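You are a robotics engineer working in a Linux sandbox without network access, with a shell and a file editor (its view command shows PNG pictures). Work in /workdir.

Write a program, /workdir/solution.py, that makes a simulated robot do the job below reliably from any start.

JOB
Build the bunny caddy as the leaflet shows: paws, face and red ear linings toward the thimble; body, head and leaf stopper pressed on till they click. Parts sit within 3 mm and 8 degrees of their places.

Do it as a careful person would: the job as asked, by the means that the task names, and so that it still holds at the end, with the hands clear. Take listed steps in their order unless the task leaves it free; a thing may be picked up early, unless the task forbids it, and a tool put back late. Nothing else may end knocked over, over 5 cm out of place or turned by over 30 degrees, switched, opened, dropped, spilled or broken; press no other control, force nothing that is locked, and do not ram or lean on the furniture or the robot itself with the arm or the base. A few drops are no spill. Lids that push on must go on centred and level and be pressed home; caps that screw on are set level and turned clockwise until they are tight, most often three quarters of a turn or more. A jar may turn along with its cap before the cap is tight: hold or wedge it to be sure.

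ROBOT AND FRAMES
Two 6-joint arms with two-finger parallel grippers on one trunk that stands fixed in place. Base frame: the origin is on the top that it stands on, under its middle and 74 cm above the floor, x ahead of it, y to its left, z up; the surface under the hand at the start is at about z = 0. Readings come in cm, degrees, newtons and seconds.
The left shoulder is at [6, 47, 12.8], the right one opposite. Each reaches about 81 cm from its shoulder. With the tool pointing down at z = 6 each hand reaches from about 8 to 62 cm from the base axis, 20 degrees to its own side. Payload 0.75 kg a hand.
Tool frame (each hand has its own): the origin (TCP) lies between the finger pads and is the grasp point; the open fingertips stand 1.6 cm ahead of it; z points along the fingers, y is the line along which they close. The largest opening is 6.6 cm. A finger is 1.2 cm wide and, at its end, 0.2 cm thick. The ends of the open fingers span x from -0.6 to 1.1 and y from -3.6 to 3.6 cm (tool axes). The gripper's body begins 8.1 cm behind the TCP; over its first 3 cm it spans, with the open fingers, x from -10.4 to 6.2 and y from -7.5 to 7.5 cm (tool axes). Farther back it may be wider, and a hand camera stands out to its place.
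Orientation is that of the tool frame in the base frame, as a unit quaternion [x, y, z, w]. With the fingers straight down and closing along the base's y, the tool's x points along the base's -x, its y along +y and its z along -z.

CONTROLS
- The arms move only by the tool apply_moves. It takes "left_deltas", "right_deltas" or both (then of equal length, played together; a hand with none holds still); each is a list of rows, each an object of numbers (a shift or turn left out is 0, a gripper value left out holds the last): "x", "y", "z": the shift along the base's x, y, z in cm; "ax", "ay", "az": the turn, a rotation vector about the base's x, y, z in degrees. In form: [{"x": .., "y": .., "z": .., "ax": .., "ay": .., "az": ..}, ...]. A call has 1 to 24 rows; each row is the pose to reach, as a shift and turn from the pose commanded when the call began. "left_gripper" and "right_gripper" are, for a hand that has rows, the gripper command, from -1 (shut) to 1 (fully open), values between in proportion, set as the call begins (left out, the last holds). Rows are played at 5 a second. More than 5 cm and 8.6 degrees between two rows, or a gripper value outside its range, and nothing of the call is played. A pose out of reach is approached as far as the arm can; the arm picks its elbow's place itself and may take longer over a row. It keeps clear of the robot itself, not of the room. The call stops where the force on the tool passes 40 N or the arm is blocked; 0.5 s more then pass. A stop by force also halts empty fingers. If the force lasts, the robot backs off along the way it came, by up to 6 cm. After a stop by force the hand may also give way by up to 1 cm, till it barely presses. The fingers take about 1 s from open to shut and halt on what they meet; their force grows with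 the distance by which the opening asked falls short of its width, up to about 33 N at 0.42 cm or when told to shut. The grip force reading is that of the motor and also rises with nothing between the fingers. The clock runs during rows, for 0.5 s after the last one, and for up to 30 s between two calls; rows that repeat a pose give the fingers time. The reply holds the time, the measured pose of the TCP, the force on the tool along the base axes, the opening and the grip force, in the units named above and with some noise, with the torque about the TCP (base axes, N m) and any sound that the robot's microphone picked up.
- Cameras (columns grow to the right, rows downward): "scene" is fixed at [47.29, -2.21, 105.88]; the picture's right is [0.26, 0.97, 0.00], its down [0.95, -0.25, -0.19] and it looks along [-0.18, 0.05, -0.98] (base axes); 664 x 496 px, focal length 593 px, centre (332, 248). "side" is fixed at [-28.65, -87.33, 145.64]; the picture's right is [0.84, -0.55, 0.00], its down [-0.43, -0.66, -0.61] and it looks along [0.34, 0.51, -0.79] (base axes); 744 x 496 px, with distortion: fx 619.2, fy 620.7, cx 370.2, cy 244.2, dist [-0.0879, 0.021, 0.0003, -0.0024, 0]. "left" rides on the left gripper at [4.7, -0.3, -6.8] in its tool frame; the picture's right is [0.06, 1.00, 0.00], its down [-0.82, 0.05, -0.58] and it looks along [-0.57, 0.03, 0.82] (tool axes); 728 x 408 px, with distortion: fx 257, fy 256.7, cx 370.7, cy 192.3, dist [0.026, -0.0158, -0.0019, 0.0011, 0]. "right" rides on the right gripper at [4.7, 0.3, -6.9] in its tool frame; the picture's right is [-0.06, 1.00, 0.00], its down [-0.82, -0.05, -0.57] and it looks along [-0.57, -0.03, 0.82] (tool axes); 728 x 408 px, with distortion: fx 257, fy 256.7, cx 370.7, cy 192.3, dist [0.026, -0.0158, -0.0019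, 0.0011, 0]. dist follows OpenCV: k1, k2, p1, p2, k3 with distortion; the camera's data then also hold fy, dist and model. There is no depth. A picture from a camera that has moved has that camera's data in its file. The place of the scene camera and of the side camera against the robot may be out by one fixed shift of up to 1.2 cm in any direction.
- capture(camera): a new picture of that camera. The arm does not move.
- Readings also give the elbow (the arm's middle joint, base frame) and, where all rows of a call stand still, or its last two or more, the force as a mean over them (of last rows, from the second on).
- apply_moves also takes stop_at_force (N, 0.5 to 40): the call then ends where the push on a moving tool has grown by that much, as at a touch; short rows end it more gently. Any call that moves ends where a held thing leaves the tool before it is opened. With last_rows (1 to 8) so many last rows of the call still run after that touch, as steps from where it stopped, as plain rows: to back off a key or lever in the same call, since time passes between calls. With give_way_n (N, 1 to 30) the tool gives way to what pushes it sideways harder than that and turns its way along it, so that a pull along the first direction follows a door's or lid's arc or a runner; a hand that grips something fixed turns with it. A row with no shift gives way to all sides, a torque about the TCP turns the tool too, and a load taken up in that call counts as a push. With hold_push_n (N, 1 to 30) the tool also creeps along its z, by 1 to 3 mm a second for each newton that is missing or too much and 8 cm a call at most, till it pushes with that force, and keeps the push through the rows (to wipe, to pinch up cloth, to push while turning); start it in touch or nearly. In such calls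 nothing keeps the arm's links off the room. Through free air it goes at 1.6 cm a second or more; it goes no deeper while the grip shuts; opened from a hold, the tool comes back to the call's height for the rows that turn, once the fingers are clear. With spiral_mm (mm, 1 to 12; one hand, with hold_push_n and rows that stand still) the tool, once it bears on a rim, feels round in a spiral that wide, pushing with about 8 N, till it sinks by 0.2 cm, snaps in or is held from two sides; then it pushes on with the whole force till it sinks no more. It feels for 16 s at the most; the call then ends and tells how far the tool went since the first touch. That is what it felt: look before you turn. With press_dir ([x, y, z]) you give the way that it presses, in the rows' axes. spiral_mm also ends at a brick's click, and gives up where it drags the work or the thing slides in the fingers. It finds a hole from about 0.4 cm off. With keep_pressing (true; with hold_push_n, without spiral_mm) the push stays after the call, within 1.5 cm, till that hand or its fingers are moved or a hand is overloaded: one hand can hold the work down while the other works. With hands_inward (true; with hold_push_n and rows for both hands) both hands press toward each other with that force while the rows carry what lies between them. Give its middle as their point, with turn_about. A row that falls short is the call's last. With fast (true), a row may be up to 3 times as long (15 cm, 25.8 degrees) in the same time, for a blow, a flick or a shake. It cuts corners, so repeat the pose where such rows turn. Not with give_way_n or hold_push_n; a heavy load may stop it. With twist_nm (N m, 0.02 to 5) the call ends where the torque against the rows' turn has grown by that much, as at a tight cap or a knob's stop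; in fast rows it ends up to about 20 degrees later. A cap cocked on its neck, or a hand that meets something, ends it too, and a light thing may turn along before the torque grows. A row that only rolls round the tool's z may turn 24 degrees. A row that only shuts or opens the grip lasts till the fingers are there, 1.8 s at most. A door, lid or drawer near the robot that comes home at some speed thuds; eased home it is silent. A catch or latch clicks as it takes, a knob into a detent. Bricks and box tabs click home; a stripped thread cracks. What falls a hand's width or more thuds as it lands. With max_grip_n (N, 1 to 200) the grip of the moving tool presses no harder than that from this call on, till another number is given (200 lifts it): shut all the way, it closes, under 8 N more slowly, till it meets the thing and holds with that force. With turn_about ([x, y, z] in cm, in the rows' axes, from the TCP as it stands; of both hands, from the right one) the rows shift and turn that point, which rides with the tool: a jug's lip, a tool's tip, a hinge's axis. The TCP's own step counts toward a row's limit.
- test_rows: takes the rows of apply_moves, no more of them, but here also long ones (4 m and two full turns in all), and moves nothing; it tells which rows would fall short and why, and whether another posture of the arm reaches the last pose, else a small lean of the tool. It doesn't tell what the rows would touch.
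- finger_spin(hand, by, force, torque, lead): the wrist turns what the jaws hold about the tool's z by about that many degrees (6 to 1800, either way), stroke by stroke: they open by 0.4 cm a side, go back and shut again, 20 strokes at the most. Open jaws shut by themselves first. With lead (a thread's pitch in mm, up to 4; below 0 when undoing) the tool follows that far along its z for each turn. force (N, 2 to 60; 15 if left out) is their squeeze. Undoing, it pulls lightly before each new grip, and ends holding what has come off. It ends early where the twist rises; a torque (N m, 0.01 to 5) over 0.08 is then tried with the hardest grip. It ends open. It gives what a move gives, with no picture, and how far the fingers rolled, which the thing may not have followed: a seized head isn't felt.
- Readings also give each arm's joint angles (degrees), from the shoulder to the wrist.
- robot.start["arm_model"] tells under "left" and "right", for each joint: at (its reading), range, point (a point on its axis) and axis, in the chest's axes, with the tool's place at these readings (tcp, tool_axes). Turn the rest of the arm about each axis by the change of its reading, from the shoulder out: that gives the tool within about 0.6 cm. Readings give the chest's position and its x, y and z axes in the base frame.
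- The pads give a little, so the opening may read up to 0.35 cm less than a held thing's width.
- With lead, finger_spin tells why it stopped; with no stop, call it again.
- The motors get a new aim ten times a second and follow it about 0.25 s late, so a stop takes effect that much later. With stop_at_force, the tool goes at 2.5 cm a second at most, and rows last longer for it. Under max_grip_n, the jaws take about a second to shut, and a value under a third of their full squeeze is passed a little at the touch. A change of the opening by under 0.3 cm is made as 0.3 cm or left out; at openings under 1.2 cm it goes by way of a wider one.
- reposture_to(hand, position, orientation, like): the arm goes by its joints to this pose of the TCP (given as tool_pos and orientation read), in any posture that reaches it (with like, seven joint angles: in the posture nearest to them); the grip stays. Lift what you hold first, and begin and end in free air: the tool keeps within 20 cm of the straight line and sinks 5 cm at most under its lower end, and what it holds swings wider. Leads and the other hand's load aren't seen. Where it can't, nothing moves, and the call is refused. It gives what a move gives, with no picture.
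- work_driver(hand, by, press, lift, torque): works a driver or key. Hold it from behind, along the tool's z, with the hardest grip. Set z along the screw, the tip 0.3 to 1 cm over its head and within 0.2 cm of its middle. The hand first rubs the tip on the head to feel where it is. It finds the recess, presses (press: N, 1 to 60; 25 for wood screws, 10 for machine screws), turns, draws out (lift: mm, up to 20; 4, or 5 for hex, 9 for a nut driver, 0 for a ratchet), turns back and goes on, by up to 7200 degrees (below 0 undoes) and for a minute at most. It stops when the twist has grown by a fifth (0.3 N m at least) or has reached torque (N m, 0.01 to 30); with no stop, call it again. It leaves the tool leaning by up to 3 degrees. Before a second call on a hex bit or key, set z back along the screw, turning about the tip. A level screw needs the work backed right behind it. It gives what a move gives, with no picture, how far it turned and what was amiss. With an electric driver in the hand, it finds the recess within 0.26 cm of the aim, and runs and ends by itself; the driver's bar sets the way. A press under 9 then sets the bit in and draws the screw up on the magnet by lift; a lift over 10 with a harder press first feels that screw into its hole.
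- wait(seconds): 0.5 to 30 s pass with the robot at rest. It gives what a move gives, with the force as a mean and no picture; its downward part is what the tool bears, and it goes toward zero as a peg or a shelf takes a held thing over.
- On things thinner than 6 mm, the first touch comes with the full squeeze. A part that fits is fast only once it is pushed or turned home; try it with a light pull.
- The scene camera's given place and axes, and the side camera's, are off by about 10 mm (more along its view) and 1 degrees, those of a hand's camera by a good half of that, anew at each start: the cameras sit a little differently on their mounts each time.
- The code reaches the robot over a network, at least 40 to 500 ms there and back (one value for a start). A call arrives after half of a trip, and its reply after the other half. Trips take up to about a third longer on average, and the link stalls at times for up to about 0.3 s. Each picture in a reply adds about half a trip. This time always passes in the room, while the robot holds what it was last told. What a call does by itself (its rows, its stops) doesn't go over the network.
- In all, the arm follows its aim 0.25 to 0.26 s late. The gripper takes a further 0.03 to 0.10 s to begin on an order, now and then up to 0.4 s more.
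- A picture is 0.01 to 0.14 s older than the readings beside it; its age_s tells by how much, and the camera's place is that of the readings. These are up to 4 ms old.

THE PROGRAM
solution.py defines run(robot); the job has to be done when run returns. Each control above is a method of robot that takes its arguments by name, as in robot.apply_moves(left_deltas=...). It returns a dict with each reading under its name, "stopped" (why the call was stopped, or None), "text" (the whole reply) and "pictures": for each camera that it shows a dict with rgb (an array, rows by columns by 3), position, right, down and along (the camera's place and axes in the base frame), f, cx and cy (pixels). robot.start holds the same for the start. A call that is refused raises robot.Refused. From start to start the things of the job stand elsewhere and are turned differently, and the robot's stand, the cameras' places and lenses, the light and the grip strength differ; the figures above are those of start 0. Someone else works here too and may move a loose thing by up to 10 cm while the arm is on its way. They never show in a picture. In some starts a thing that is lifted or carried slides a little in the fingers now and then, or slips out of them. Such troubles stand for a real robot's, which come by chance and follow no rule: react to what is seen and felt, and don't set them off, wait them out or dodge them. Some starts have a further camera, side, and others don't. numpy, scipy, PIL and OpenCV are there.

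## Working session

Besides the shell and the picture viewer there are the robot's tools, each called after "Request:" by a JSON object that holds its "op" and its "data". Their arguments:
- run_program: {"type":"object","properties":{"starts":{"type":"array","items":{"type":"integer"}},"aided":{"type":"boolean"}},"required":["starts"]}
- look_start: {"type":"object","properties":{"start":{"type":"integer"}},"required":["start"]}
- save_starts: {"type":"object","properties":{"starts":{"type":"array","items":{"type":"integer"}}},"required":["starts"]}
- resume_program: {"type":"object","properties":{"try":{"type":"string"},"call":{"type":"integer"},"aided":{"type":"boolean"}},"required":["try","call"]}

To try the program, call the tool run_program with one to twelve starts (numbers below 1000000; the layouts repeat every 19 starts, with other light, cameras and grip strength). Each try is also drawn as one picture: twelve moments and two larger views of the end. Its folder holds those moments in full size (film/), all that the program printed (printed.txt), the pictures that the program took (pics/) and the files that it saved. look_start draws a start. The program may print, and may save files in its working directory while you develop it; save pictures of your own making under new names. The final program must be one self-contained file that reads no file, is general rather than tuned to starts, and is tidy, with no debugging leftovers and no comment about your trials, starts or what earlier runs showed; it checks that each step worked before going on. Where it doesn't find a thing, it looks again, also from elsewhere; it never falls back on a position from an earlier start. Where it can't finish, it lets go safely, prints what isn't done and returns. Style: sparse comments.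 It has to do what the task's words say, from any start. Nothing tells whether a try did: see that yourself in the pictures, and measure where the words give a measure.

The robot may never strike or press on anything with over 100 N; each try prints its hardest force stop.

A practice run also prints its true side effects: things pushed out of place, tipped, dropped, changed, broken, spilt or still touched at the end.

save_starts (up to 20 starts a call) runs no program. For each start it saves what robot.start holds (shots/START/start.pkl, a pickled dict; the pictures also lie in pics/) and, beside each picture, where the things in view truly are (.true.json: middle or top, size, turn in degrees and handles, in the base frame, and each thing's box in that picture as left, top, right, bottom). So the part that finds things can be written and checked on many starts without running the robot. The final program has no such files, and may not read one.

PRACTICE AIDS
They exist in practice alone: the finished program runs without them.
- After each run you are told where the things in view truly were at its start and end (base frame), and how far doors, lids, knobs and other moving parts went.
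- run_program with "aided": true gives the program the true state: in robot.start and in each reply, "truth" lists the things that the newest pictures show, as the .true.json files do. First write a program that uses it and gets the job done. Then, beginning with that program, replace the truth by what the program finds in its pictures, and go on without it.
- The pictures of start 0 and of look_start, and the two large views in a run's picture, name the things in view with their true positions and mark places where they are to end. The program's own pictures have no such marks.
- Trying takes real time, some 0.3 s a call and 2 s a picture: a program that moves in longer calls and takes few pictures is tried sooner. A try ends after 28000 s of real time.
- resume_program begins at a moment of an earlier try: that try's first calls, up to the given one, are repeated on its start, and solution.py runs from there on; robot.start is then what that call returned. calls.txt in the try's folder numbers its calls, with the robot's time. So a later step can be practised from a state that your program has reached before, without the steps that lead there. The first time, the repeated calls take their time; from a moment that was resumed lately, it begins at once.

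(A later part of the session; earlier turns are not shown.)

```bash
cd /workdir && cat vision.py
```

```text
from parts import *


# ---------------------------------------------------------------- pictures

# Log red/green and blue/green of each paint, and their spread in strength and in hue.
PAINTS = {TABLE: (0.09, -0.17, 0.035, 0.03), CREAM: (0.09, -0.175, 0.04, 0.03), MINT: (-0.2, -0.14, 0.04, 0.03),
          WOOD: (0.18, -0.31, 0.065, 0.035), BLUE: (-0.19, 0.17, 0.07, 0.035), WHITE: (0.02, -0.04, 0.05, 0.04),
          PINK: (0.38, 0.055, 0.06, 0.04), ROSE: (0.59, 0.12, 0.09, 0.05), RED: (0.6, 0.1, 0.15, 0.06),
          PURPLE: (0.33, 0.44, 0.12, 0.05), GOLD: (0.28, -1.0, 0.25, 0.09), ORANGE: (0.57, -0.72, 0.15, 0.07),
          GREEN: (-0.46, -0.42, 0.1, 0.05), BROWN: (0.3, -0.2, 0.07, 0.04), FELT: (-0.04, 0.05, 0.04, 0.03)}
CHROMA = np.array([PAINTS.get(paint, (9, 9, 1, 1)) for paint in range(FELT + 1)], 'f4')
HUE = unit(CHROMA[:, :2]).astype('f4')


def likeness(F, paint):
    """How well the colours F (log brightness and chroma) pass for that paint, from 0 to 1."""
    c, hue = CHROMA[paint], HUE[paint]
    u, v = F[..., 1] - c[..., 0], F[..., 2] - c[..., 1]
    d = ((u * hue[..., 0] + v * hue[..., 1]) / c[..., 2]) ** 2 + ((v * hue[..., 0] - u * hue[..., 1]) / c[..., 3]) ** 2
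    return 1 / (1 + (d / 6) ** 2)


def contrast(A, B):
    return np.sqrt((A[..., 0] - B[..., 0]) ** 2 + 6 * ((A[..., 1] - B[..., 1]) ** 2 + (A[..., 2] - B[..., 2]) ** 2))


def agreement(A, B, inner, outer):
    """How well the colours on the two sides of an edge match the paints expected there."""
    darker = np.clip((A[..., 0] - B[..., 0] - 0.15) / 0.25, 0, 1)
    unlike = 1 - np.where(np.isin(inner, (CREAM, WOOD, WHITE)), 0, 0.7) * likeness(B, inner)
    other = np.where(outer == DARK, darker, np.where(outer == NONE, unlike, 0.25 + 0.75 * likeness(B, outer)))
    return likeness(A, inner) * other


class View:
    """A hand camera's picture, with the camera's pose and the robot's own bulk at that moment."""

    def __init__(self, picture, T, gains=1, tools=None, robot=()):
        self.pose = self.reckoned = T
        self.tools = tools
        self.f = np.array([picture['f'], picture.get('fy', picture['f'])])
        self.centre = np.array([picture['cx'], picture['cy']]) - 0.5
        self.dist = np.array(picture.get('dist', np.zeros(5)), float)
        self.size = np.array(picture['rgb'].shape[1::-1])
        r, g, b = cv2.split(cv2.GaussianBlur(picture['rgb'] * np.float32(gains), (0, 0), 0.7) + np.float32(8))
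        self.image = cv2.merge([np.log((r + g + b) / 3), np.log(r / g), np.log(b / g)])
        cells = self.size // 4
        depth = cast_all(robot, self.eye, self.rays(grid(*map(np.arange, cells)) * 4 + 1.5))[0]
        self.blocked = cv2.erode(np.minimum(depth, 1e3).reshape(cells).T.astype('f4'), np.ones((3, 3), 'u1'))

    @property
    def eye(self):
        return self.pose[:3, 3]

    def block_dark(self):
        """Takes all large dark patches for the robot."""
        dark = cv2.resize(self.image[..., 0], self.blocked.shape[::-1], interpolation=cv2.INTER_AREA) < np.log(75)
        dark = cv2.morphologyEx(dark.astype('u1'), cv2.MORPH_OPEN, np.ones((4, 4), 'u1'))
        self.blocked[cv2.dilate(dark, np.ones((5, 5), 'u1')) > 0] = 0

    def pixels(self, X):
        C = (X - self.eye) @ self.pose[:3, :3]
        x, y = (np.clip(C[..., i] / np.maximum(C[..., 2], 1e-3), -1.7, 1.7) for i in (0, 1))
        r = x * x + y * y
        k1, k2, p1, p2, k3 = self.dist
        g = 1 + r * (k1 + r * (k2 + r * k3))
        return np.stack([x * g + 2 * p1 * x * y + p2 * (r + 2 * x * x),
                         y * g + p1 * (r + 2 * y * y) + 2 * p2 * x * y], -1) * self.f + self.centre

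    def rays(self, uv):
        K = np.array([[self.f[0], 0, self.centre[0]], [0, self.f[1], self.centre[1]], [0, 0, 1]])
        flat = cv2.undistortPoints(np.asarray(uv, float).reshape(-1, 1, 2), K, self.dist).reshape(-1, 2)
        return unit(np.c_[flat, np.ones(len(flat))]) @ self.pose[:3, :3].T

    def shows(self, X, uv=None):
        uv = self.pixels(X) if uv is None else uv
        inside = ((uv > 4) & (uv < self.size - 5)).all(-1) & ((X - self.eye) @ self.pose[:3, 2] > 1)
        cell = (np.where(inside[..., None], uv, 0) // 4).astype(int)
        return inside & (self.blocked[cell[..., 1], cell[..., 0]] > norm(X - self.eye))

    def colours(self, uv):
        flat = uv.reshape(-1, 2).astype('f4')
        padded = np.pad(flat, ((0, 1024 - len(flat) % 1024), (0, 0))).reshape(-1, 1024, 2)
        F = cv2.remap(self.image, padded, None, cv2.INTER_LINEAR, borderMode=cv2.BORDER_REPLICATE)
        return F.reshape(-1, 3)[:len(flat)].reshape(*uv.shape[:-1], 3)


def white_balance(view):
    """Gains that give the commonest colour on the table's plane the table's own."""
    X = grid(np.arange(0, 45, 0.5), np.arange(-45, 45, 0.5), [0])
    F = view.colours(view.pixels(X[view.shows(X)]))
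    chroma = F[F[:, 0] > np.log(90), 1:] - CHROMA[TABLE, :2]
    cast = np.zeros(2)
    for width in (0.2, 0.12, 0.06, 0.04):
        near = norm(chroma - cast) < width
        if near.any():
            cast = np.median(chroma[near], 0)
    return np.exp(-1.05 * np.array([cast[0], 0, cast[1]]))


class Edges:
    """The edges of a shape that a view should show: points, pixels, normals and the paints beside them."""

    def __init__(self, view, shape, T, others=(), most=None):
        eye = view.eye
        P, ways = shape.lines(at(inv(T), eye))
        self.index = np.flatnonzero(np.isfinite(P[:, 0]))
        X = at(T, P[self.index])
        shown = view.shows(X)
        self.index, X = self.index[shown], X[shown]
        ways, depth, D = unit(ways[self.index] @ T[:3, :3].T), norm(X - eye), unit(X - eye)
        aside = unit(np.cross(D, ways))
        rays = unit(np.vstack([D - aside * 1.3 / view.f[0], D + aside * 1.3 / view.f[0]]))
        (ta, tb), (pa, pb), (na, nb) = (np.split(a, 2) for a in cast_all([(shape, T), *others], eye, rays))
        with np.errstate(invalid='ignore'):
            step = np.abs(ta - tb) > 0.8
            keep = (np.abs(np.minimum(ta, tb) - depth) < 0.9) & (np.maximum(ta, tb) > depth - 0.25)
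        keep &= (pa != pb) | step | ((na * nb).sum(1) < 0.6)
        swap = (pa <= DARK) | ((pb > DARK) & (tb < ta))
        keep &= np.where(swap, pb, pa) > DARK
        keep = np.flatnonzero(keep)
        if most and len(keep) > most:
            keep = keep[np.linspace(0, len(keep) - 1, most).astype(int)]
        self.index, self.points, self.depth = self.index[keep], X[keep], depth[keep]
        self.inner, self.outer = np.where(swap, pb, pa)[keep], np.where(swap, pa, pb)[keep]
        self.crease = ((pa == pb) & ~step)[keep]
        self.pixels = view.pixels(self.points)
        along = view.pixels(self.points + 0.01 * ways[keep]) - self.pixels
        out = view.pixels(self.points + 0.01 * np.where(swap[:, None], -aside, aside)[keep]) - self.pixels
        normal = unit(along[:, ::-1] * [-1, 1])
        self.normal = normal * np.sign((out * normal).sum(1))[:, None]

    def seek(self, view, reach):
        """How far along its normal each edge is found, and how surely."""
        s = np.arange(-reach - 2.5, reach + 2.6, 0.5)
        line = self.pixels[:, None] + s[:, None] * self.normal[:, None]
        along = 1.2 * self.normal[:, None, ::-1] * [-1, 1]
        F = (view.colours(line - along) + view.colours(line) + view.colours(line + along)) / 3
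        match = agreement(F[:, :-10], F[:, 10:], self.inner[:, None], self.outer[:, None])
        strength = np.clip((contrast(F[:, 3:-7], F[:, 7:-3]) - 0.03) / 0.1, 0, 1)
        linear = np.exp(F[..., :1]) * np.concatenate([np.ones_like(F[..., :1]), F[..., 1:]], -1)
        slope = contrast(linear[:, 3:-5], linear[:, 5:-3])
        before, here, after = slope[:, :-2], slope[:, 1:-1], slope[:, 2:]
        sure = match * strength * ((here >= before) & (here >= after))
        s = s[5:-5]
        i, n = (sure * here ** 0.3 * np.exp(-0.6 * (s / reach) ** 2)).argmax(1), np.arange(len(F))
        a, b, c = before[n, i], here[n, i], after[n, i]
        return s[i] + np.clip(0.25 * (a - c) / np.minimum(a - 2 * b + c, -1e-6), -0.25, 0.25), sure[n, i]


class Fit:
    """Moves things, and with sway the cameras too, till their edges lie on those in the views.

    give maps each thing to how far it may shift (cm) and turn (degrees) along its own axes.
    score tells what share of a thing's edges was found, count how many there were, spread its covariance.
    """

    def __init__(self, give, views, others=(), reaches=(5, 3, 2), sway=(0.04, 0.12)):
        things = list(give)
        first = {thing: thing.pose for thing in things}
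        stiffness = 1 / np.r_[np.concatenate([give[t] for t in things]), np.tile(np.repeat(sway, 3), len(views))] ** 2
        for reach in reaches:
            blocks = [block for k, view in enumerate(views)
                      for block in self.measure(things, len(things) + k, view, others, reach)]
            pull = stiffness * np.concatenate(
                [offset(self.about(t, inv(t.pose) @ first[t]), np.eye(4)) for t in things]
                + [offset(view.reckoned, view.pose) for view in views])
            step = np.zeros(len(pull))
            for k in range(4):
                H, g = np.diag(stiffness), pull.copy()
                for _, columns, J, found, sure, worth in blocks:
                    width = max(0.7, reach / (1.5 + k))
                    w = 2 * sure * worth / (1 + ((found - J @ step[columns]) / width) ** 2) ** 2
                    H[np.ix_(columns, columns)] += J.T @ (J * w[:, None])
                    g[columns] += J.T @ (w * found)
                step = np.linalg.solve(H, g)
            moves = step.reshape(-1, 6)
            for thing, move in zip(things, moves):
                thing.pose = thing.pose @ self.about(thing, nudged(np.eye(4), move), -1)
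            for view, move in zip(views, moves[len(things):]):
                view.pose = nudged(view.pose, move)
        hits, self.count = dict.fromkeys(things, 0.0), dict.fromkeys(things, 0.0)
        for thing, columns, J, found, sure, worth in blocks:
            hits[thing] += (worth * sure * np.exp(-0.5 * (found - J @ step[columns]) ** 2)).sum()
            self.count[thing] += worth.sum()
        self.score = {thing: hits[thing] / (self.count[thing] + 3) for thing in things}
        spread = np.linalg.inv(H)
        self.spread = {thing: spread[6 * k:6 * k + 6, 6 * k:6 * k + 6] for k, thing in enumerate(things)}

    @staticmethod
    def about(thing, T, sign=1):
        middle = pose(sign * thing.shape.middle)
        return inv(middle) @ T @ middle

    @staticmethod
    def measure(things, slot, view, others, reach):
        solids = [(thing.shape, thing.placed(view.tools)) for thing in (*things, *others)]
        for k, thing in enumerate(things):
            shape, T = solids[k]
            edges = Edges(view, shape, T, solids[:k] + solids[k + 1:])
            if len(edges.points) < 4:
                continue
            X = edges.points
            rate = np.stack([((view.pixels(X + 1e-3 * a) - edges.pixels) * edges.normal).sum(1) * 1e3
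                             for a in np.eye(3)], 1)
            J = np.c_[rate @ T[:3, :3], np.radians(np.cross(X - at(T, shape.middle), rate)) @ T[:3, :3],
                      -rate, -np.radians(np.cross(X - view.eye, rate))]
            worth = np.minimum(1, 15 / edges.depth) * np.where(edges.crease, 0.4, 1)
            yield (thing, np.r_[6 * k:6 * k + 6, 6 * slot:6 * slot + 6], J, *edges.seek(view, reach), worth)


def match(shape, poses, shifts, views, others=(), blur=0.25):
    """How well the shape agrees with the views at each pose (rows) moved by each shift (columns)."""
    total, count = np.zeros((len(poses), len(shifts))), np.full((len(poses), 1), 10.0)
    for i, T in enumerate(poses):
        middle = at(T, shape.middle)
        for view in views:
            edges = Edges(view, shape, T, others, most=90)
            if len(edges.points) < 4:
                continue
            uv = edges.pixels + (view.pixels(middle + shifts) - view.pixels(middle))[:, None]
            aside = edges.normal * np.maximum(1.5, blur * view.f[0] / edges.depth)[:, None]
            A, B = view.colours(uv - aside), view.colours(uv + aside)
            worth = np.where(edges.crease, 0.3, 1)
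            total[i] += (agreement(A, B, edges.inner, edges.outer) * np.clip(contrast(A, B) / 0.2, 0, 1)) @ worth
            count[i] += worth.sum()
    return total / count
```

```bash
cd /workdir && cat job.py main.py
```

```text
from grip import *


# ---------------------------------------------------------------- the job

IN_HAND = np.array([0.5, 0.5, 0.5, 8, 8, 8])
SEEN = 0.3
MOUTH = grid((-1.2, 1.2), (-1.2, 1.2), (-1, 0, 0.6))


class Job:
    def __init__(self, robot):
        self.rig = Rig(robot)
        self.scout = Scout(self.rig)
        self.base, self.parts = self.scout.base, self.scout.parts
        self.done = []
        self.mishaps = (Trouble, robot.Refused, np.linalg.LinAlgError)

    # Looking

    def confirm(self, part, views):
        """Refines the part's pose in fresh views; forgets it if the last of them doesn't show it there."""
        before, others = part.pose, self.scout.others(part)
        settle_pose(part, views, others)
        T = part.pose if part.faced else spun_like(part.pose, before)
        score = Fit({part: LOOSE / 100}, views[-1:], others, (3, 2)).score[part]
        part.pose = T
        if score < 0.15 or self.afloat(part) > 0.8:
            part.pose = before
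            self.scout.forget(part)
            raise Trouble(f'the {part.name} is not where it was')

    def follow_base(self, before, apart=()):
        for part in self.done:
            if part not in apart:
                part.pose = self.base.pose @ inv(before) @ part.pose

    def measure(self, part, views):
        """Fits the part, the base and what the part goes on together; tells the part's score."""
        give = {part: IN_HAND, self.base: FLAT * [0.5, 0.5, 1, 1, 1, 0.5]}
        if part.on is not self.base:
            give[part.on] = np.array([0.3, 0.3, 0.05, 1.5, 1.5, 3])
        before = {thing: thing.pose for thing in give}
        fit = Fit(give, views, self.scout.others(*give), (10, 7, 5, 3, 2, 2), (0.08, 0.25))
        if fit.score[self.base] < 0.25 and fit.count[self.base] > 40:
            for thing in give:
                thing.pose = before[thing]
            self.scout.find_base()
            self.follow_base(before[self.base])
            return None
        self.follow_base(before[self.base], give)
        if fit.score[part] < SEEN:
            part.pose = before[part]
        elif not part.faced:
            part.pose = spun_like(part.pose, before[part])
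        return fit.score[part]

    def side_views(self, arm, part, probes):
        views = []
        for _ in range(2):
            view = self.rig.watch(arm, probes, [view.eye for view in views], (part, part.on), (11, 20), (12, 55))
            views += [view] * (view is not None)
        return views

    def regard(self, part, views):
        """Finds how the part sits in the fingers; with several views, also after it slid far. Tells if it is seen."""
        held, tool, others = part.pose, part.holder.tool(), self.scout.others(part)

        def refined(T):
            part.pose = T
            return Fit({part: IN_HAND}, views, others, (10, 7, 5, 3, 2), STILL).score[part], part.pose

        found = [(SEEN, held), refined(held)]
        if len(views) > 1:
            steps = np.arange(-1.8, 1.9, 0.3)
            poses = tool @ pose(PAD_X * X_AXIS + 0.5 * UP, ry(np.arange(-54, 55, 9))) @ shifted(held, -PAD_X * X_AXIS - 0.5 * UP)
            solids = [(thing.shape, thing.pose) for thing in others]
            shifts = grid(steps, [0], steps) @ tool[:3, :3].T
            found.append(refined(inv(tool) @ best_match(part.shape, poses, shifts, views, solids)))
        score, T = max(found, key=lambda pair: pair[0])
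        part.pose = T if part.faced else spun_like(T, held)
        return score > SEEN

    def check_grip(self, part):
        rig, arm = self.rig, part.holder
        rig.relax(arm)
        own = rig.capture(arm)
        if not self.regard(part, [own]):
            probes = at(part.placed(rig.tools()), part.shape.probes)
            self.regard(part, self.side_views(rig.other(arm), part, probes) + [own])
            rig.park(rig.other(arm))

    def seat_guess(self, part, views):
        """Puts the part on its seat's axis, as high as it looks there."""
        turned = part.goal @ pose(R=rz(azimuth((inv(part.goal) @ part.pose)[:3, 0])))
        heights = np.arange(0, part.depth, 0.4)
        solids = [(thing.shape, thing.pose) for thing in self.scout.others(part)]
        scores = match(part.shape, [turned], heights[:, None] * turned[:3, 2], views, solids)[0]
        part.pose = turned @ pose(UP * heights[(scores - 0.04 * (heights > 0)).argmax()])

    def inspect(self, part, views):
        """Measures how the part sits; takes a closer look before it finds fault."""
        rig = self.rig
        self.seat_guess(part, views)
        if (self.measure(part, views) or 0) > SEEN and part.in_place():
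            return
        views = []
        for arm in rig.arms:
            rig.park(rig.other(arm))
            views += self.side_views(arm, part, at(part.goal, part.shape.probes))
        self.seat_guess(part, views)
        if (self.measure(part, views) or 0) < SEEN:
            self.scout.forget(part)

    # Handling

    def afloat(self, part):
        """How far the part seems to be above what it rests on; below zero, how deep in it."""
        points = at(part.pose, part.shape.cloud)
        return min(points[:, 2].min(), gaps(self.rig.solids((part,)), points, 0).min())

    def socketed(self, part):
        return part.engaged() or (self.afloat(part) < -0.4 and angle(part.pose[:3, 2], UP) < 25)

    def grounded(self, part):
        """The part's pose, raised out of whatever it seems to sink into."""
        return part.pose if self.socketed(part) else shifted(part.pose, UP * np.clip(-self.afloat(part), 0, 0.4))

    def opening(self, arm, tool, width, most, part):
        """The widest opening, up to most beyond width, that keeps the fingers clear."""
        choices = np.minimum(width + np.linspace(most, TIGHT, 4), WIDEST)
        clear = self.rig.clearance(arm, np.tile(arm.joints(tool), (4, 1)), choices, (part,), alone=True)
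        return choices[(clear >= min(0.4, clear[-1] - 0.05)).argmax()]

    def pick(self, grips, move):
        """Takes the part up; tells False if it lies too differently from what the move was planned for."""
        rig, part, arm = self.rig, grips.part, move.arm
        rig.park(rig.other(arm))
        grip, width = inv(self.grounded(part)) @ move.pick, grips.width[move.kind]
        ready = move.pick @ pose(-UP * STANDOFF)
        view = rig.watch(arm, at(part.pose, part.shape.probes), [at(ready, arm.mount[:3, 3])], (part,))
        gap = self.opening(arm, move.pick, width, 1.9, part)
        rig.narrow(arm, min(gap, arm.gap))
        rig.travel(arm, arm.joints(ready))
        rig.relax(arm, gap, rows=3)
        self.confirm(part, [view] * (view is not None) + [rig.capture(arm)])
        tool = self.grounded(part) @ grip
        change = offset(tool, move.pick)
        if norm(change[:3]) > 0.7 or norm(change[3:]) > 8:
            return False
        for back, tolerance in ((2.6, ROUGH), (0.6, SNUG), (0, SNUG)):
            rig.servo(arm, tool @ pose(-UP * back), tolerance, rounds=3)
        rig.relax(arm, 0, rows=4)
        if not width - 0.6 < arm.gap < width + 0.35:
            self.let_go(arm, part)
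            self.scout.forget(part)
            raise Trouble(f'the fingers did not close on the {part.name}')
        rise = part.goal[:3, 2] * (part.depth + 1.5) if part.engaged() else UP * LIFT
        move.rests = [part.pose] * (not self.socketed(part))
        move.rests[:0] = [move.place @ inv(grip)] * (not move.seating)
        held, contact = inv(arm.tool()) @ part.pose, UP * grips.height[move.kind]
        R = held[:3, :3]
        if part.shape is not HEAD:
            R = swing(R @ grip[:3, 1], Y_AXIS) @ R
        part.pose, part.holder, arm.load = pose(at(held, contact) * [1, 0, 1] - R @ contact, R), arm, part
        arm.anchor(rig.slide(arm, shifted(arm.tool(), rise)))
        return True

    def let_go(self, arm, part):
        """Opens the hand and draws it back."""
        rig = self.rig
        part.pose, part.holder, arm.load = part.placed(rig.tools()), None, None
        rig.relax(arm, rows=2)
        rig.relax(arm, self.opening(arm, arm.tool(), arm.gap + 0.2, 1.4, part), rows=3)
        arm.anchor(rig.slide(arm, arm.tool() @ pose(-UP * STANDOFF)))

    @staticmethod
    def over(part, goal, like, rise=0):
        """The tool pose, near like, that holds the part at goal moved by rise."""
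        return shifted(goal if part.faced else spun_like(goal, like @ part.pose), rise) @ inv(part.pose)

    def put_down(self, grips, choices):
        """Sets the held part down at the first of these poses that the grip allows, else on bare table."""
        rig, part, arm = self.rig, grips.part, grips.part.holder
        as_held = [rz(a) @ part.placed(rig.tools())[:3, :3] for a in range(0, 360, 45)]
        anywhere = (part.resting(xy, R) for turns in (stable(part), as_held) for xy in self.scout.spots(part) for R in turns)
        blocked = []
        for rest in chain(choices, anywhere):
            (score,), (like,) = grips.held().rate(arm, rest)
            if score == -np.inf or any(norm(rest[:3, 3] - place) < 6 for place in blocked):
                continue
            rig.park(rig.other(arm))
            rig.travel(arm, arm.joints(self.over(part, rest, like, UP * LIFT)))
            self.check_grip(part)
            rig.servo(arm, self.over(part, rest, like, UP * 1.9), ROUGH, rounds=1)
            if rig.sink(arm, self.over(part, rest, like), UP, np.zeros(3), 0.2, -0.35, 4) < 0.7:
                return self.let_go(arm, part)
            blocked.append(rest[:3, 3])
            arm.anchor(rig.slide(arm, shifted(arm.tool(), UP * LIFT)))
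        raise Trouble(f'there is no place to put the {part.name} down')

    def insert(self, grips, like):
        """Sets the held part on its seat; tells whether it went in."""
        rig, part = self.rig, grips.part
        arm, near = part.holder, False

        def above(height):
            return self.over(part, part.goal, like, part.goal[:3, 2] * height)

        for _ in range(6):
            if not near:
                rig.park(rig.other(arm))
                rig.travel(arm, arm.joints(above(part.depth + LIFT)))
                self.check_grip(part)
            if rig.clearance(arm, arm.joints(above(0)), without=(part,), alone=True) < -0.15:
                (score,), (like,) = grips.held().rate(arm, part.goal, seating=True)
                if score == -np.inf:
                    return False
                near = False
                continue
            rig.servo(arm, above(part.depth + 1.1), ROUGH, rounds=2)
            rig.relax(arm)
            probes = np.vstack([at(part.placed(rig.tools()), part.shape.probes), at(part.goal, MOUTH + UP * part.depth)])
            views = self.side_views(rig.other(arm), part, probes) + [rig.capture(arm)]
            aimed, score = above(0), self.measure(part, views)
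            near = score is not None
            if near and score < SEEN and not self.regard(part, views):
                return False
            change = offset(above(0), aimed)
            if not near or score < SEEN or norm(change[:3]) > 0.9 or norm(change[3:]) > 7:
                continue
            rig.heard.clear()
            if rig.sink(arm, above(0), part.goal[:3, 2], part.pose[:3, 3], part.depth, -0.35, 6) < 0.65 * part.depth:
                part.clicked = part.clicks and rig.clicked()
                self.let_go(arm, part)
                self.inspect(part, [rig.capture(arm) for arm in rig.arms])
                return True
        return False

    def press(self, part):
        """Presses on the part's top with shut fingertips till it clicks."""
        rig = self.rig
        toward, tilt, roll = grid(np.arange(0, 360, 15), np.arange(0, 51, 5), (0, 180)).T
        tip = np.c_[PAD_X + 0.4 * np.cos(np.radians(roll)) * np.minimum(tilt / 10, 1), 0 * tilt, 1.6 + 0 * tilt]
        tools = pose(at(part.pose, UP * part.shape.high[2]), leaning(toward, tilt, roll)) @ pose(-tip)
        scores = []
        for arm in rig.arms:
            q = arm.joints(np.stack([shifted(tools, UP * h) for h in (-0.5, LIFT)]))
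            clear = rig.clearance(arm, q[0], 0, (part,), alone=True)
            scores.append(np.minimum(arm.chain.room(q).min(0), 20) - tilt / 2 + 15 * np.minimum(clear, 0.8) - 99 * (clear < 0.2))
        side, best = np.unravel_index(np.argmax(scores + rig.random.uniform(0, 1, np.shape(scores))), np.shape(scores))
        arm, tool = rig.arms[side], tools[best]
        rig.park(rig.other(arm))
        rig.narrow(arm, 0)
        rig.travel(arm, arm.joints(shifted(tool, UP * LIFT)))
        rig.servo(arm, shifted(tool, UP * 1.1), ROUGH, tip[best], 2)
        rig.heard.clear()
        rig.sink(arm, tool, UP, tip[best], 0.15, -0.7, 3)
        if not rig.clicked():
            rig.push(arm, tip[best])
        part.clicked = rig.clicked()
        rig.relax(arm)
        arm.anchor(rig.slide(arm, shifted(tool, UP * LIFT)))
        self.inspect(part, [rig.capture(arm) for arm in rig.arms])

    # The steps

    def advance(self, grips):
        """Does the next thing that the part needs; tells whether it needs nothing more."""
        part = grips.part
        if part.holder:
            self.put_down(grips, [])
        elif part.pose is None:
            self.scout.find(part)
        elif part.clicked and part.engaged():
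            return True
        elif not part.in_place():
            move = plan(grips, self.grounded(part), self.scout.spots(part))
            if move is None:
                self.scout.forget(part)
                raise Trouble(f'no grip was found for the {part.name}')
            if self.pick(grips, move) and not (move.seating and self.insert(grips, move.place)):
                self.put_down(grips, move.rests)
        elif part.clicks:
            self.press(part)
        else:
            return True
        return False

    def recover(self):
        """Takes stock after a mishap: the arms stop pressing, and what has left a hand counts as lost."""
        for arm in self.rig.arms:
            self.rig.relax(arm, rows=5)
            if arm.load and arm.gap < 0.25:
                self.scout.forget(arm.load)

    def mount(self, part):
        grips, reasons = Grips(self.rig, part), ['it would not go home']
        for _ in range(30):
            try:
                if self.advance(grips):
                    return self.done.append(part)
            except self.mishaps as mishap:
                reasons.append(str(mishap))
                self.recover()
                if reasons.count(reasons[-1]) > (1 if 'not found' in reasons[-1] else 4):
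                    break
        raise Trouble(f'gave up on the {part.name}: {reasons[-1]}')

    def review(self):
        """Looks the whole caddy over and takes back what no longer sits in its place."""
        rig, views = self.rig, []
        probes = np.vstack([at(part.goal, part.shape.probes[:2]) for part in self.parts])
        for arm in rig.arms:
            rig.park(rig.other(arm))
            for _ in range(2):
                view = rig.watch(arm, probes, [view.eye for view in views], self.parts, (20, 30), (25, 65))
                views += [view] * (view is not None)
        for part in self.parts:
            if part.on.pose is not None:
                self.inspect(part, views)
            if part.on.pose is None or part.pose is None or not part.in_place():
                self.done.remove(part)

    def build(self):
        for _ in range(3):
            for part in self.parts:
                if part not in self.done:
                    self.mount(part)
            self.review()
            if len(self.done) == len(self.parts):
                return

    def withdraw(self):
        for arm in self.rig.arms:
            for _ in range(3):
                try:
                    self.recover()
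                    if arm.load:
                        self.put_down(Grips(self.rig, arm.load), [])
                    self.rig.park(arm)
                    break
                except self.mishaps as mishap:
                    print('While withdrawing:', mishap)
from job import *


def run(robot):
    job = Job(robot)
    try:
        job.scout.survey()
        job.build()
    except job.mishaps as mishap:
        print('Stopped:', mishap)
    job.withdraw()
    missing = [part.name for part in job.parts if part not in job.done]
    print('Not done: ' + ', '.join(missing) if missing else 'The caddy is built.')
```

```bash
cd /workdir && cat rig.py arm.py
```

```text
from arm import *


# ---------------------------------------------------------------- moving and looking

# What a move puts up with: cm aside, cm in height, degrees.
ROUGH, SNUG, STRAIGHT, FINE = (np.repeat(row, (2, 1, 3)) for row in
                               ((0.15, 0.2, 1.5), (0.08, 0.08, 1.2), (0.08, 0.05, 0.5), (0.04, 0.06, 1)))


class Rig:
    """Both arms and their cameras among the things on the table."""

    def __init__(self, robot):
        self.robot = robot
        self.arms = [Arm(robot.start, name) for name in ('left', 'right')]
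        self.random = np.random.default_rng(0)
        self.things = []
        self.fixtures = [(POLE, np.eye(4))] + [(PEDESTAL, pose(arm.chain.shoulder * [1, 1, 0])) for arm in self.arms]
        self.unknown = []
        self.heard = []

    def other(self, arm):
        return self.arms[1 - self.arms.index(arm)]

    def tools(self):
        return {arm: arm.tool() for arm in self.arms}

    def solids(self, without=()):
        tools = self.tools()
        return [(t.shape, t.placed(tools)) for t in self.things if t.pose is not None and t not in without]

    def clearance(self, arm, q, gap=None, without=(), alone=False, load=None):
        """The least gap between the arm at each q and everything else, apart from the things in without."""
        centres, radii, own = arm.spheres(q, arm.gap if gap is None else gap)
        if load is not None:
            beads, sizes = load.shape.beads
            centres = np.concatenate([at(arm.tool(q) @ load.pose, beads), centres], -2)
            radii = np.r_[sizes, radii]
        room = self.solids((*without, arm.load)) + self.unknown + self.fixtures
        least = np.minimum(gaps(room, centres, radii), centres[..., 2] - radii).min(-1)
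        least = np.minimum(least, own + 1.5)
        if not alone:
            least = np.minimum(least, self.apart(centres, radii, self.other(arm)))
        return np.where(arm.chain.room(q) > 0, least, -9)

    @staticmethod
    def apart(centres, radii, other, q=None):
        theirs, sizes, _ = other.spheres(other.q if q is None else q, other.gap)
        theirs, sizes = theirs[1::2], sizes[1::2] + 0.5
        squares = (centres ** 2).sum(-1)[..., None] + (theirs ** 2).sum(-1) - 2 * centres @ theirs.T
        return ((np.sqrt(np.maximum(squares, 0)) - sizes).min(-1) - radii).min(-1) - 1

    def take(self, reply):
        for arm in self.arms:
            arm.read(reply)
        self.heard += [reply['heard']] if reply.get('heard') else []
        return reply

    def play(self, arm, path, gap=None, **options):
        """Commands these joint vectors in turn; tells why the move stopped, if it did."""
        if gap is not None:
            options[arm.name + '_gripper'] = float(np.clip(2 * gap / WIDEST - 1, -1, 1))
        for i in range(0, len(path), 20):
            origin, piece = arm.chain.tool(arm.command), np.asarray(path[i:i + 20])
            rows = [dict(zip(('x', 'y', 'z', 'ax', 'ay', 'az'), offset(T, origin).tolist()))
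                    for T in arm.chain.tool(piece)]
            reply = self.take(self.robot.apply_moves(**{arm.name + '_deltas': rows}, **options))
            arm.command = piece[-1]
            if reply['stopped'] or 'commanded pose is now' in reply['text']:
                arm.command = arm.q
                return reply['stopped'] or 'fell short'
        return None

    def drive(self, arm, path, gap=None, **options):
        stopped = self.play(arm, path, gap, **options)
        if stopped:
            raise Trouble(f'the {arm.name} arm was stopped: {stopped}')

    def glide(self, arm, knots):
        """Moves through the joint vectors knots, easing in and out."""
        knots = np.array([arm.command, *knots])
        s = np.linspace(0, len(knots) - 1, 20 * len(knots))
        fine = np.stack([np.interp(s, np.arange(len(knots)), joint) for joint in knots.T], 1)
        T = arm.chain.tool(fine)
        turned = norm(turn_of(T[1:, :3, :3] @ np.swapaxes(T[:-1, :3, :3], 1, 2)))
        rows = np.maximum.reduce([norm(np.diff(T[:, :3, 3], axis=0)) / 4.4, turned / 7.6,
                                  np.abs(np.diff(fine, axis=0)).max(1) / 10])
        way = np.r_[0, np.cumsum(rows + 1e-9)]
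        n = int(np.ceil(way[-1])) + 2
        speed = np.minimum(np.minimum(np.arange(n) + 1, np.arange(n, 0, -1)), 3)
        marks = np.cumsum(speed) / speed.sum() * way[-1]
        path = np.stack([np.interp(marks, way, joint) for joint in fine.T], 1)
        self.drive(arm, [*path, path[-1]])
        arm.anchor(np.sign(path[-1] - path[-3]) * (np.abs(path[-1] - path[-3]) > 0.6))

    def slide(self, arm, T, step=0.6, **options):
        """Moves the tool straight to T, leading each joint by its lag."""
        here = arm.tool()
        way = offset(T, here)
        n = int(max(norm(way[:3]) / step, norm(way[3:]) / 4)) + 1
        path = arm.joints(np.array([nudged(here, way * k / n) for k in range(n + 1)]))
        rate = np.diff(path, axis=0)
        if arm.chain.room(path).min() < -2 or np.abs(rate).max() > 15:
            raise Trouble(f'the {arm.name} arm cannot reach there')
        ways = np.sign(rate) * (np.abs(rate) * n > STIR)
        path = path[1:] + arm.lead(ways)
        self.drive(arm, [*path, path[-1], path[-1]], **options)
        return ways[-1]

    def servo(self, arm, T, tolerance, point=(0, 0, 0), rounds=6):
        """Brings that point of the tool to its place at T through free air; tells the error left, in tolerances."""
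        far = offset(T, arm.tool())
        if norm(far[:3]) > 0.7 or norm(far[3:]) > 2.5:
            arm.anchor(self.slide(arm, T))
        for left in range(rounds, -1, -1):
            here, before = arm.tool(), arm.q
            error = np.r_[at(T, point) - at(here, point), offset(T, here)[3:]]
            step = arm.trim(error, at(here, point), tolerance, arm.lead())
            if np.abs(error / tolerance).max() < 1 or not left or not step.any():
                return np.abs(error / tolerance).max()
            ways = np.sign(step)
            turning = ways * (arm.command - before) < -0.5 * arm.lag
            self.drive(arm, [np.where(ways, before + 0.9 * step + ways * arm.lag, arm.command)] * 3)
            short = ways * (0.9 * step - arm.q + before)
            arm.lag = np.clip(arm.lag + 0.3 * short * turning, 0.5 * LAG, 1.6 * LAG)
            arm.anchor(ways)

    def sink(self, arm, T, axis, tip, mouth, floor, force):
        """Feeds the tool's point tip down the axis through its place at T, steering it while it is above mouth.

        Ends at floor or where it is held up with about that force, and tells the height that it got to.
        """
        def height():
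            return (at(arm.tool(), tip) - at(T, tip)) @ axis

        lead, behind, waits = arm.lead(), 0, 3
        for _ in range(45):
            here, before = arm.tool(), height()
            free = before > mouth + 0.3
            if before < floor or behind > (1.3 if free else force / 10):
                break
            aside = (at(T, tip) + before * axis - at(here, tip)) * (before > mouth and (free or not behind))
            feed = 0.5 if before > mouth + 0.9 or floor + 1 < before < mouth - 0.4 else 0.25
            if waits and before < mouth + 0.5 and norm(aside) > 0.07:
                feed, waits = 0, waits - 1
            error = np.r_[0.75 * aside - feed * axis, offset(T, here)[3:] * (not behind)]
            step = arm.trim(error, at(here, tip), FINE if abs(before - mouth - 0.15) < 0.45 else STRAIGHT, lead)
            ways = np.sign(step)
            lead, earlier = np.where(ways, ways * arm.lag, lead), lead
            self.drive(arm, [arm.command + step + lead - earlier] * 3)
            gained = before - height()
            if gained > 0.6 * feed > 0:
                behind = 0
                if free:
                    arm.command = arm.q + lead
            elif feed:
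                behind += feed - gained
        return height()

    def push(self, arm, tip, most=36):
        """Pushes down with the tool's point tip, harder and harder, till something clicks or gives way."""
        start, q, point, heard = arm.command, arm.q, at(arm.tool(), tip), len(self.heard)
        for force in np.arange(4, 70, 3):
            start = start + 0.7 * (q - arm.q) * [1, 0, 1, 1, 1, 1]
            stopped = self.play(arm, [start + arm.strain(-UP * force, point)] * 4)
            if stopped or len(self.heard) > heard or arm.force[2] > most or norm(at(arm.tool(), tip) - point) > 0.8:
                break

    def clicked(self):
        return any('snap' in sound or 'click' in sound for sound in self.heard)

    def relax(self, arm, gap=None, rows=1, **options):
        """Commands the pose that the arm has got to, so that it neither creeps nor presses."""
        return self.play(arm, [arm.q] * rows, gap, **options)

    def route(self, arm, goal, tries=40, margin=1.5):
        """Joint vectors that lead clear of everything to goal, or None; two trees grow from the ends till they meet."""
        start = arm.q
        ends, tools = self.clearance(arm, np.array([start, goal]), load=arm.load), arm.tool(np.array([start, goal]))

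        def toward(a, b):
            q = a + (b - a) * np.linspace(0, 1, 3 + int(np.abs(b - a).max() / 2.5))[:, None]
            away = norm(arm.tool(q)[:, None, :3, 3] - tools[:, :3, 3])
            free = self.clearance(arm, q, load=arm.load) >= np.minimum(margin, (ends - 0.15 + 0.15 * away).min(1))
            return b if free.all() else q[max(free.argmin() - 1, 0)]

        def length(a, b):
            return norm((a - b) * [1, 1, 1, 0.4, 0.4, 0.2])

        def grow(tree, via):
            nearest = min(tree, key=lambda way: length(way[-1], via))
            for way in [tree[0]] + [nearest] * (nearest is not tree[0]):
                tree.append(way + [toward(way[-1], via)])
                if tree[-1][-1] is via:
                    return tree[-1]
            return None

        def shortened(knots):
            far = next((k for k in range(len(knots) - 1, 1, -1) if toward(knots[0], knots[k]) is knots[k]), 1)
            return [knots[far]] + (shortened(knots[far:]) if far < len(knots) - 1 else [])

        if toward(start, goal) is goal:
            return [goal]
        backed = [arm.joints(shifted(T @ pose(-UP * back), rise * (UP + 0.5 * unit(arm.chain.shoulder - T[:3, 3]))))
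                  for T in tools for back, rise in ((0, 5), (0, 10), (0, 16), (5, 0), (8, 5))]
        share, stray = self.random.uniform([[[-0.2]], [[0.3]]], 1.2, (2, 3 * tries, 1))
        vias = start + (goal - start) * share.clip(0, 1) + stray * self.random.normal(
            [0, -10, -6, 0, 0, 0], [15, 15, 18, 30, 30, 35], (3 * tries, 6))
        vias = np.vstack([*backed, arm.home, vias])
        vias = vias[self.clearance(arm, vias, load=arm.load) >= margin][:tries]
        trees = [[start]], [[goal]]
        vias[:40] = vias[np.argsort(length(vias[:40], start) + length(vias[:40], goal))]
        for via in vias:
            out, back = (grow(tree, via) for tree in trees)
            if out and back:
                return shortened(out + back[-2::-1])
        return None

    def travel(self, arm, goal):
        knots = self.route(arm, goal) or self.route(arm, goal, 200) or self.route(arm, goal, 200, 0.8)
        if knots is None:
            raise Trouble(f'no free way for the {arm.name} arm')
        self.glide(arm, knots)

    def park(self, arm):
        """Takes the arm home, the other one first if that is in its way, and opens an empty hand there."""
        if np.abs(arm.q - arm.home).max() > 3:
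            knots, other = self.route(arm, arm.home, 120), self.other(arm)
            if knots is None and np.abs(other.q - other.home).max() > 3:
                self.go_to_one(other, [other.home])
            self.glide(arm, knots) if knots else self.travel(arm, arm.home)
        if arm.load is None and arm.gap < WIDEST - 0.5:
            self.relax(arm, WIDEST, rows=4)

    def narrow(self, arm, gap):
        """Closes the empty hand to gap, at home if something may stand between the fingers here."""
        if self.clearance(arm, np.tile(arm.q, (8, 1)), np.linspace(gap, arm.gap, 8)).min() < 0.8:
            self.park(arm)
        if gap < arm.gap - 0.3:
            self.relax(arm, gap, rows=4)

    def capture(self, arm, calibrated=True):
        picture = self.robot.capture(camera=arm.name)['pictures'][arm.name]
        T = arm.tool() @ arm.mount
        if arm.gains is None:
            arm.gains = white_balance(View(picture, T))
        robot = self.fixtures + self.other(arm).bulk() + (arm.bulk() if calibrated else [])
        view = View(picture, T, arm.gains, self.tools(), robot)
        view.q = arm.q
        if not calibrated:
            view.block_dark()
        return view

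    def viewpoints(self, arm, targets, distances, elevations, off_axis=(8, 52), n=9000):
        """Random joint vectors from which the camera has one of the targets that far off the tool's axis."""
        def between(span):
            return self.random.uniform(*span, n)

        sight = leaning(between((-180, 180)), 90 - between(elevations), between((-180, 180)))
        R = sight @ rx(between((-12, 12))) @ ry(between(off_axis))
        targets = np.reshape(targets, (-1, 3))
        eyes = targets[self.random.integers(len(targets), size=n)] - sight[:, :, 2] * between(distances)[:, None]
        q = arm.joints(pose(eyes - R @ arm.mount[:3, 3], R))
        q = q[(arm.chain.room(q) > 3) & (np.abs(q[:, 3]) < 120) & (eyes[:, 0] < 62)][:1000]
        return q[self.clearance(arm, q) >= 1.5]

    def go_to_one(self, arm, choices):
        """Travels to the first of these joint vectors that has a free way."""
        for q in choices[:6]:
            knots = self.route(arm, q)
            if knots is not None:
                self.glide(arm, knots)
                return True
        return False

    def watch(self, arm, probes, earlier=(), hidden=(), distances=(11, 19), elevations=(25, 88)):
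        """A close view of the points probes, from where it adds most to the views from the earlier eyes."""
        point = probes.mean(0)
        q = self.viewpoints(arm, point, distances, elevations)[:500]
        if not len(q):
            return None
        eyes = (arm.tool(q) @ arm.mount)[:, :3, 3]
        framed, distance = in_sight(arm, q, probes)
        solids = self.solids(hidden) + self.fixtures + self.other(arm).bulk()
        clear = np.array([cast_all(solids, p, unit(eyes - p))[0] for p in probes]).T > distance
        seen = (framed & clear).mean(1)

        def information(eye):
            u = unit(eye - point)
            return (np.eye(3) - u[..., None] * u[..., None, :]) * (15 / norm(eye - point))[..., None, None] ** 2

        total = 0.15 * np.eye(3) + sum(map(information, earlier)) + information(eyes) * seen[:, None, None] ** 3
        doubt = np.log(np.linalg.det(total[:, :2, :2]) * np.linalg.det(total))
        order = np.argsort(0.12 * effort(arm, q) - doubt)
        if self.go_to_one(arm, q[order[seen[order] > max(0.25, 0.7 * seen.max())]]):
            self.relax(arm)
            return self.capture(arm)
        return None


def effort(arm, q):
    """Roughly the seconds that a move to q takes."""
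    return np.abs((q - arm.q) * [1, 1, 1, 0.7, 0.7, 0.6]).max(-1) / 30


def in_sight(arm, q, X):
    """Which points the camera at each q has in the free part of its picture, and their distances."""
    T = arm.tool(q)
    rays = at(inv(T), X) - arm.mount[:3, 3]
    C = rays @ arm.mount[:3, :3]
    framed = (np.abs(C[..., 0]) < 1.3 * C[..., 2]) & (np.abs(C[..., 1]) < 0.68 * C[..., 2])
    past_tips = C[..., 1] < -0.21 * C[..., 2]
    between_fingers = np.abs(rays[..., 1]) < 0.044 * arm.gap * norm(rays)
    return framed & (past_tips | between_fingers), norm(rays)
from kin import *
from vision import *


# ---------------------------------------------------------------- arms

class Trouble(Exception):
    pass


def finger_spheres():
    """Spheres that fill the +y finger of the shut gripper, with a little to spare."""
    rows = []
    for z in (1.45, 1.05, 0.55, -0.1, -0.9, -1.9, -3.1, -4.3, -5.4):
        s = min((1.6 - z) / 6.1, 1)
        r = 0.13 + 0.95 * s
        low, high = -0.25 - 2.45 * s + r, 0.8 + 2.1 * s - r
        rows += [(x, r + 0.35 * s, z, r + 0.04 + 0.35 * s) for x in np.linspace(low, high, 3)]
    return np.array(rows + [(x, y, -7.3, 1.8) for x in (-1.1, 1.1) for y in (1.4, 3)])


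FINGER = finger_spheres()
FINGER_HULL = np.array([(x, y, z) for z, xs, ys in ((1.6, (-0.3, 0.85), (0, 0.3)), (-4.5, (-2.7, 2.9), (0.3, 2.5)),
                                                    (-5.8, (-2.6, 2.9), (0.35, 2.6))) for x in xs for y in ys])
PALM = np.array([(x, y, -10.1, 2.5) for x in (-1.8, 1.8) for y in (-5.8, -2.9, 0, 2.9, 5.8)]
                + [(-8.8, 0, -11.7, 3.3), (-6.5, 0, -14, 3.5), (4.7, 0, -8.4, 2.3), (4.5, 0, -11.5, 2.8),
                   (0, 0, -13.8, 4.6)])
HAND = np.vstack([FINGER, FINGER * [1, -1, 1, 1], PALM])
JAWS = np.repeat([Y_AXIS, -Y_AXIS, 0 * Y_AXIS], [len(FINGER), len(FINGER), len(PALM)], 0)
# Share of the way from shoulder to elbow, or from elbow to wrist, and radius.
UPPER_ARM = np.array([(0.55, 6.5), (0.8, 7), (1, 6.5)])
FOREARM = np.array([(0.2, 5.5), (0.4, 5), (0.6, 4.5), (0.8, 4.5), (1, 5)])
# What may be wrong in an arm's readings: joint zeros, the camera's mount, the stand's place and tilt.
DOUBT = np.array([1.5, 1, 1, 3, 3, 3, 0.5, 0.5, 0.5, 0.4, 0.4, 0.4, 0.5, 0.5, 0.4, 0.3, 0.3])
# Degrees by which friction holds each joint behind its command, and the least turn that counts as a move.
LAG = np.array([0.17, 0.85, 0.35, 0.12, 0.12, 0.15])
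STIR = np.array([0.03, 0.06, 0.05, 0.12, 0.12, 0.2])
# N cm per degree.
STIFFNESS = np.array([75, 400, 400, 30, 65, 30])
SUBSETS = grid(*[(0, 1)] * 6)
WIDEST = 6.6


def hand_centres(gap):
    return HAND[:, :3] + np.multiply.outer(gap / 2, JAWS)


def camera_pose(picture):
    U, _, V = np.linalg.svd(np.c_[picture['right'], picture['down'], picture['along']])
    return pose(picture['position'], U @ V)


def from_segment(P, a, b):
    d = (b - a)[..., None, :]
    P = P - a[..., None, :]
    return norm(P - d * np.clip((P * d).sum(-1) / (d * d).sum(-1), 0, 1)[..., None])


class Arm:
    """Joint vectors are as read; poses are true ones, as far as the calibration knows."""

    def __init__(self, start, name):
        self.name = name
        self.chain = Chain(start['arm_model'][name], start['chest position'])
        self.read(start)
        self.command = self.q
        self.given_mount = inv(self.chain.tool(self.q)) @ camera_pose(start['pictures'][name])
        self.correct(np.zeros(len(DOUBT)))
        self.gains, self.load = None, None
        self.lag = LAG
        self.home = self.chain.joints(pose([24, 40 * self.chain.side, 26], leaning(-20 * self.chain.side, 0)))

    def read(self, reply):
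        T = pose(reply[self.name + '_tool_pos'], Rotation.from_quat(reply[self.name + '_orientation']).as_matrix())
        self.q = self.chain.joints(T)
        self.gap = reply[self.name + '_finger_gap']
        self.force = np.array(reply.get(self.name + '_mean force', reply[self.name + '_force']), float)

    def lead(self, ways=0):
        """How far the command must be ahead of each joint to move it that way, or how far it is now."""
        return np.where(ways, ways * self.lag, np.clip(self.command - self.q, -self.lag, self.lag))

    def anchor(self, ways):
        """After a move through free air, takes the command to be just the lag ahead of each joint that was driven."""
        self.command = self.q + self.lead(ways)

    def strain(self, force, point):
        """The joint offsets with which the arm puts that force on point."""
        _, origins, axes = self.chain.forward(self.q + self.fault[:6])
        return np.cross(axes, point - origins) @ force / STIFFNESS

    def trim(self, error, point, tolerance, lead):
        """The joint steps that best remove the error at point; sticky joints are left alone where others will do."""
        J = self.sensitivity(self.q, point)[:, :6] / tolerance[:, None]
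        used = J * SUBSETS[:, None]
        across = np.swapaxes(used, 1, 2)
        steps = np.linalg.solve(across @ used + np.eye(6), across @ (error / tolerance)[:, None])[..., 0]
        slack = self.lag - np.sign(steps) * lead
        doubt = SUBSETS * (0.02 + 0.08 * self.lag + 0.2 * slack) * norm(J.T)
        return steps[(norm(steps @ J.T - error / tolerance) ** 2 + norm(doubt) ** 2).argmin()]

    def correct(self, fault):
        self.fault = fault
        self.mount = nudged(self.given_mount, fault[6:12])
        shoulder = pose(self.chain.shoulder)
        self.stand = nudged(shoulder, np.r_[fault[12:], 0]) @ inv(shoulder)

    def tool(self, q=None):
        return self.stand @ self.chain.tool((self.q if q is None else q) + self.fault[:6])

    def joints(self, T):
        return self.chain.joints(inv(self.stand) @ T) - self.fault[:6]

    def sensitivity(self, q, point):
        """How each fault shifts a point that rides with the camera, and turns it."""
        T, origins, axes = self.chain.forward(q + self.fault[:6])
        R = T[:3, :3].T

        def turning(axes, origins):
            return np.c_[np.radians(np.cross(axes, point - origins)), axes]

        return np.vstack([turning(axes, origins), np.c_[R, 0 * R], turning(R, at(T, self.mount[:3, 3])),
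                          np.eye(3, 6), turning(np.eye(2, 3), self.chain.shoulder)]).T

    def spheres(self, q, gap):
        """Centres and radii of the spheres of the hand and then the links, and the hand's gap to those links."""
        T, origins, _ = self.chain.forward(q + self.fault[:6])
        shoulder, elbow, wrist = (origins[..., i, :] for i in (0, 2, 3))
        links = [a[..., None, :] + rows[:, :1] * (b - a)[..., None, :]
                 for a, b, rows in ((shoulder, elbow, UPPER_ARM), (elbow, wrist, FOREARM))]
        centres = at(self.stand, np.concatenate([at(T, hand_centres(gap)), *links], -2))
        palm = at(T, PALM[:-1, :3])
        own = np.minimum(from_segment(palm, shoulder, elbow) - 7, from_segment(palm, elbow, wrist) - 2.6) - PALM[:-1, 3]
        return centres, np.r_[HAND[:, 3], UPPER_ARM[:, 1], FOREARM[:, 1]], own.min(-1)

    def bulk(self, q=None):
        """The arm as solids, for what it hides from a camera."""
        T = self.tool(q)
        finger = FINGER_HULL + [0, self.gap / 2, 0]
        centres, radii, _ = self.spheres(self.q if q is None else q, self.gap)
        rest = slice(2 * len(FINGER), None)
        return [(Shape(Hull(finger), Hull(finger * [1, -1, 1])), T),
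                (Shape(*(Ball(c, 0.85 * r, NONE, gap=9) for c, r in zip(centres[rest], radii[rest]))), np.eye(4))]
```

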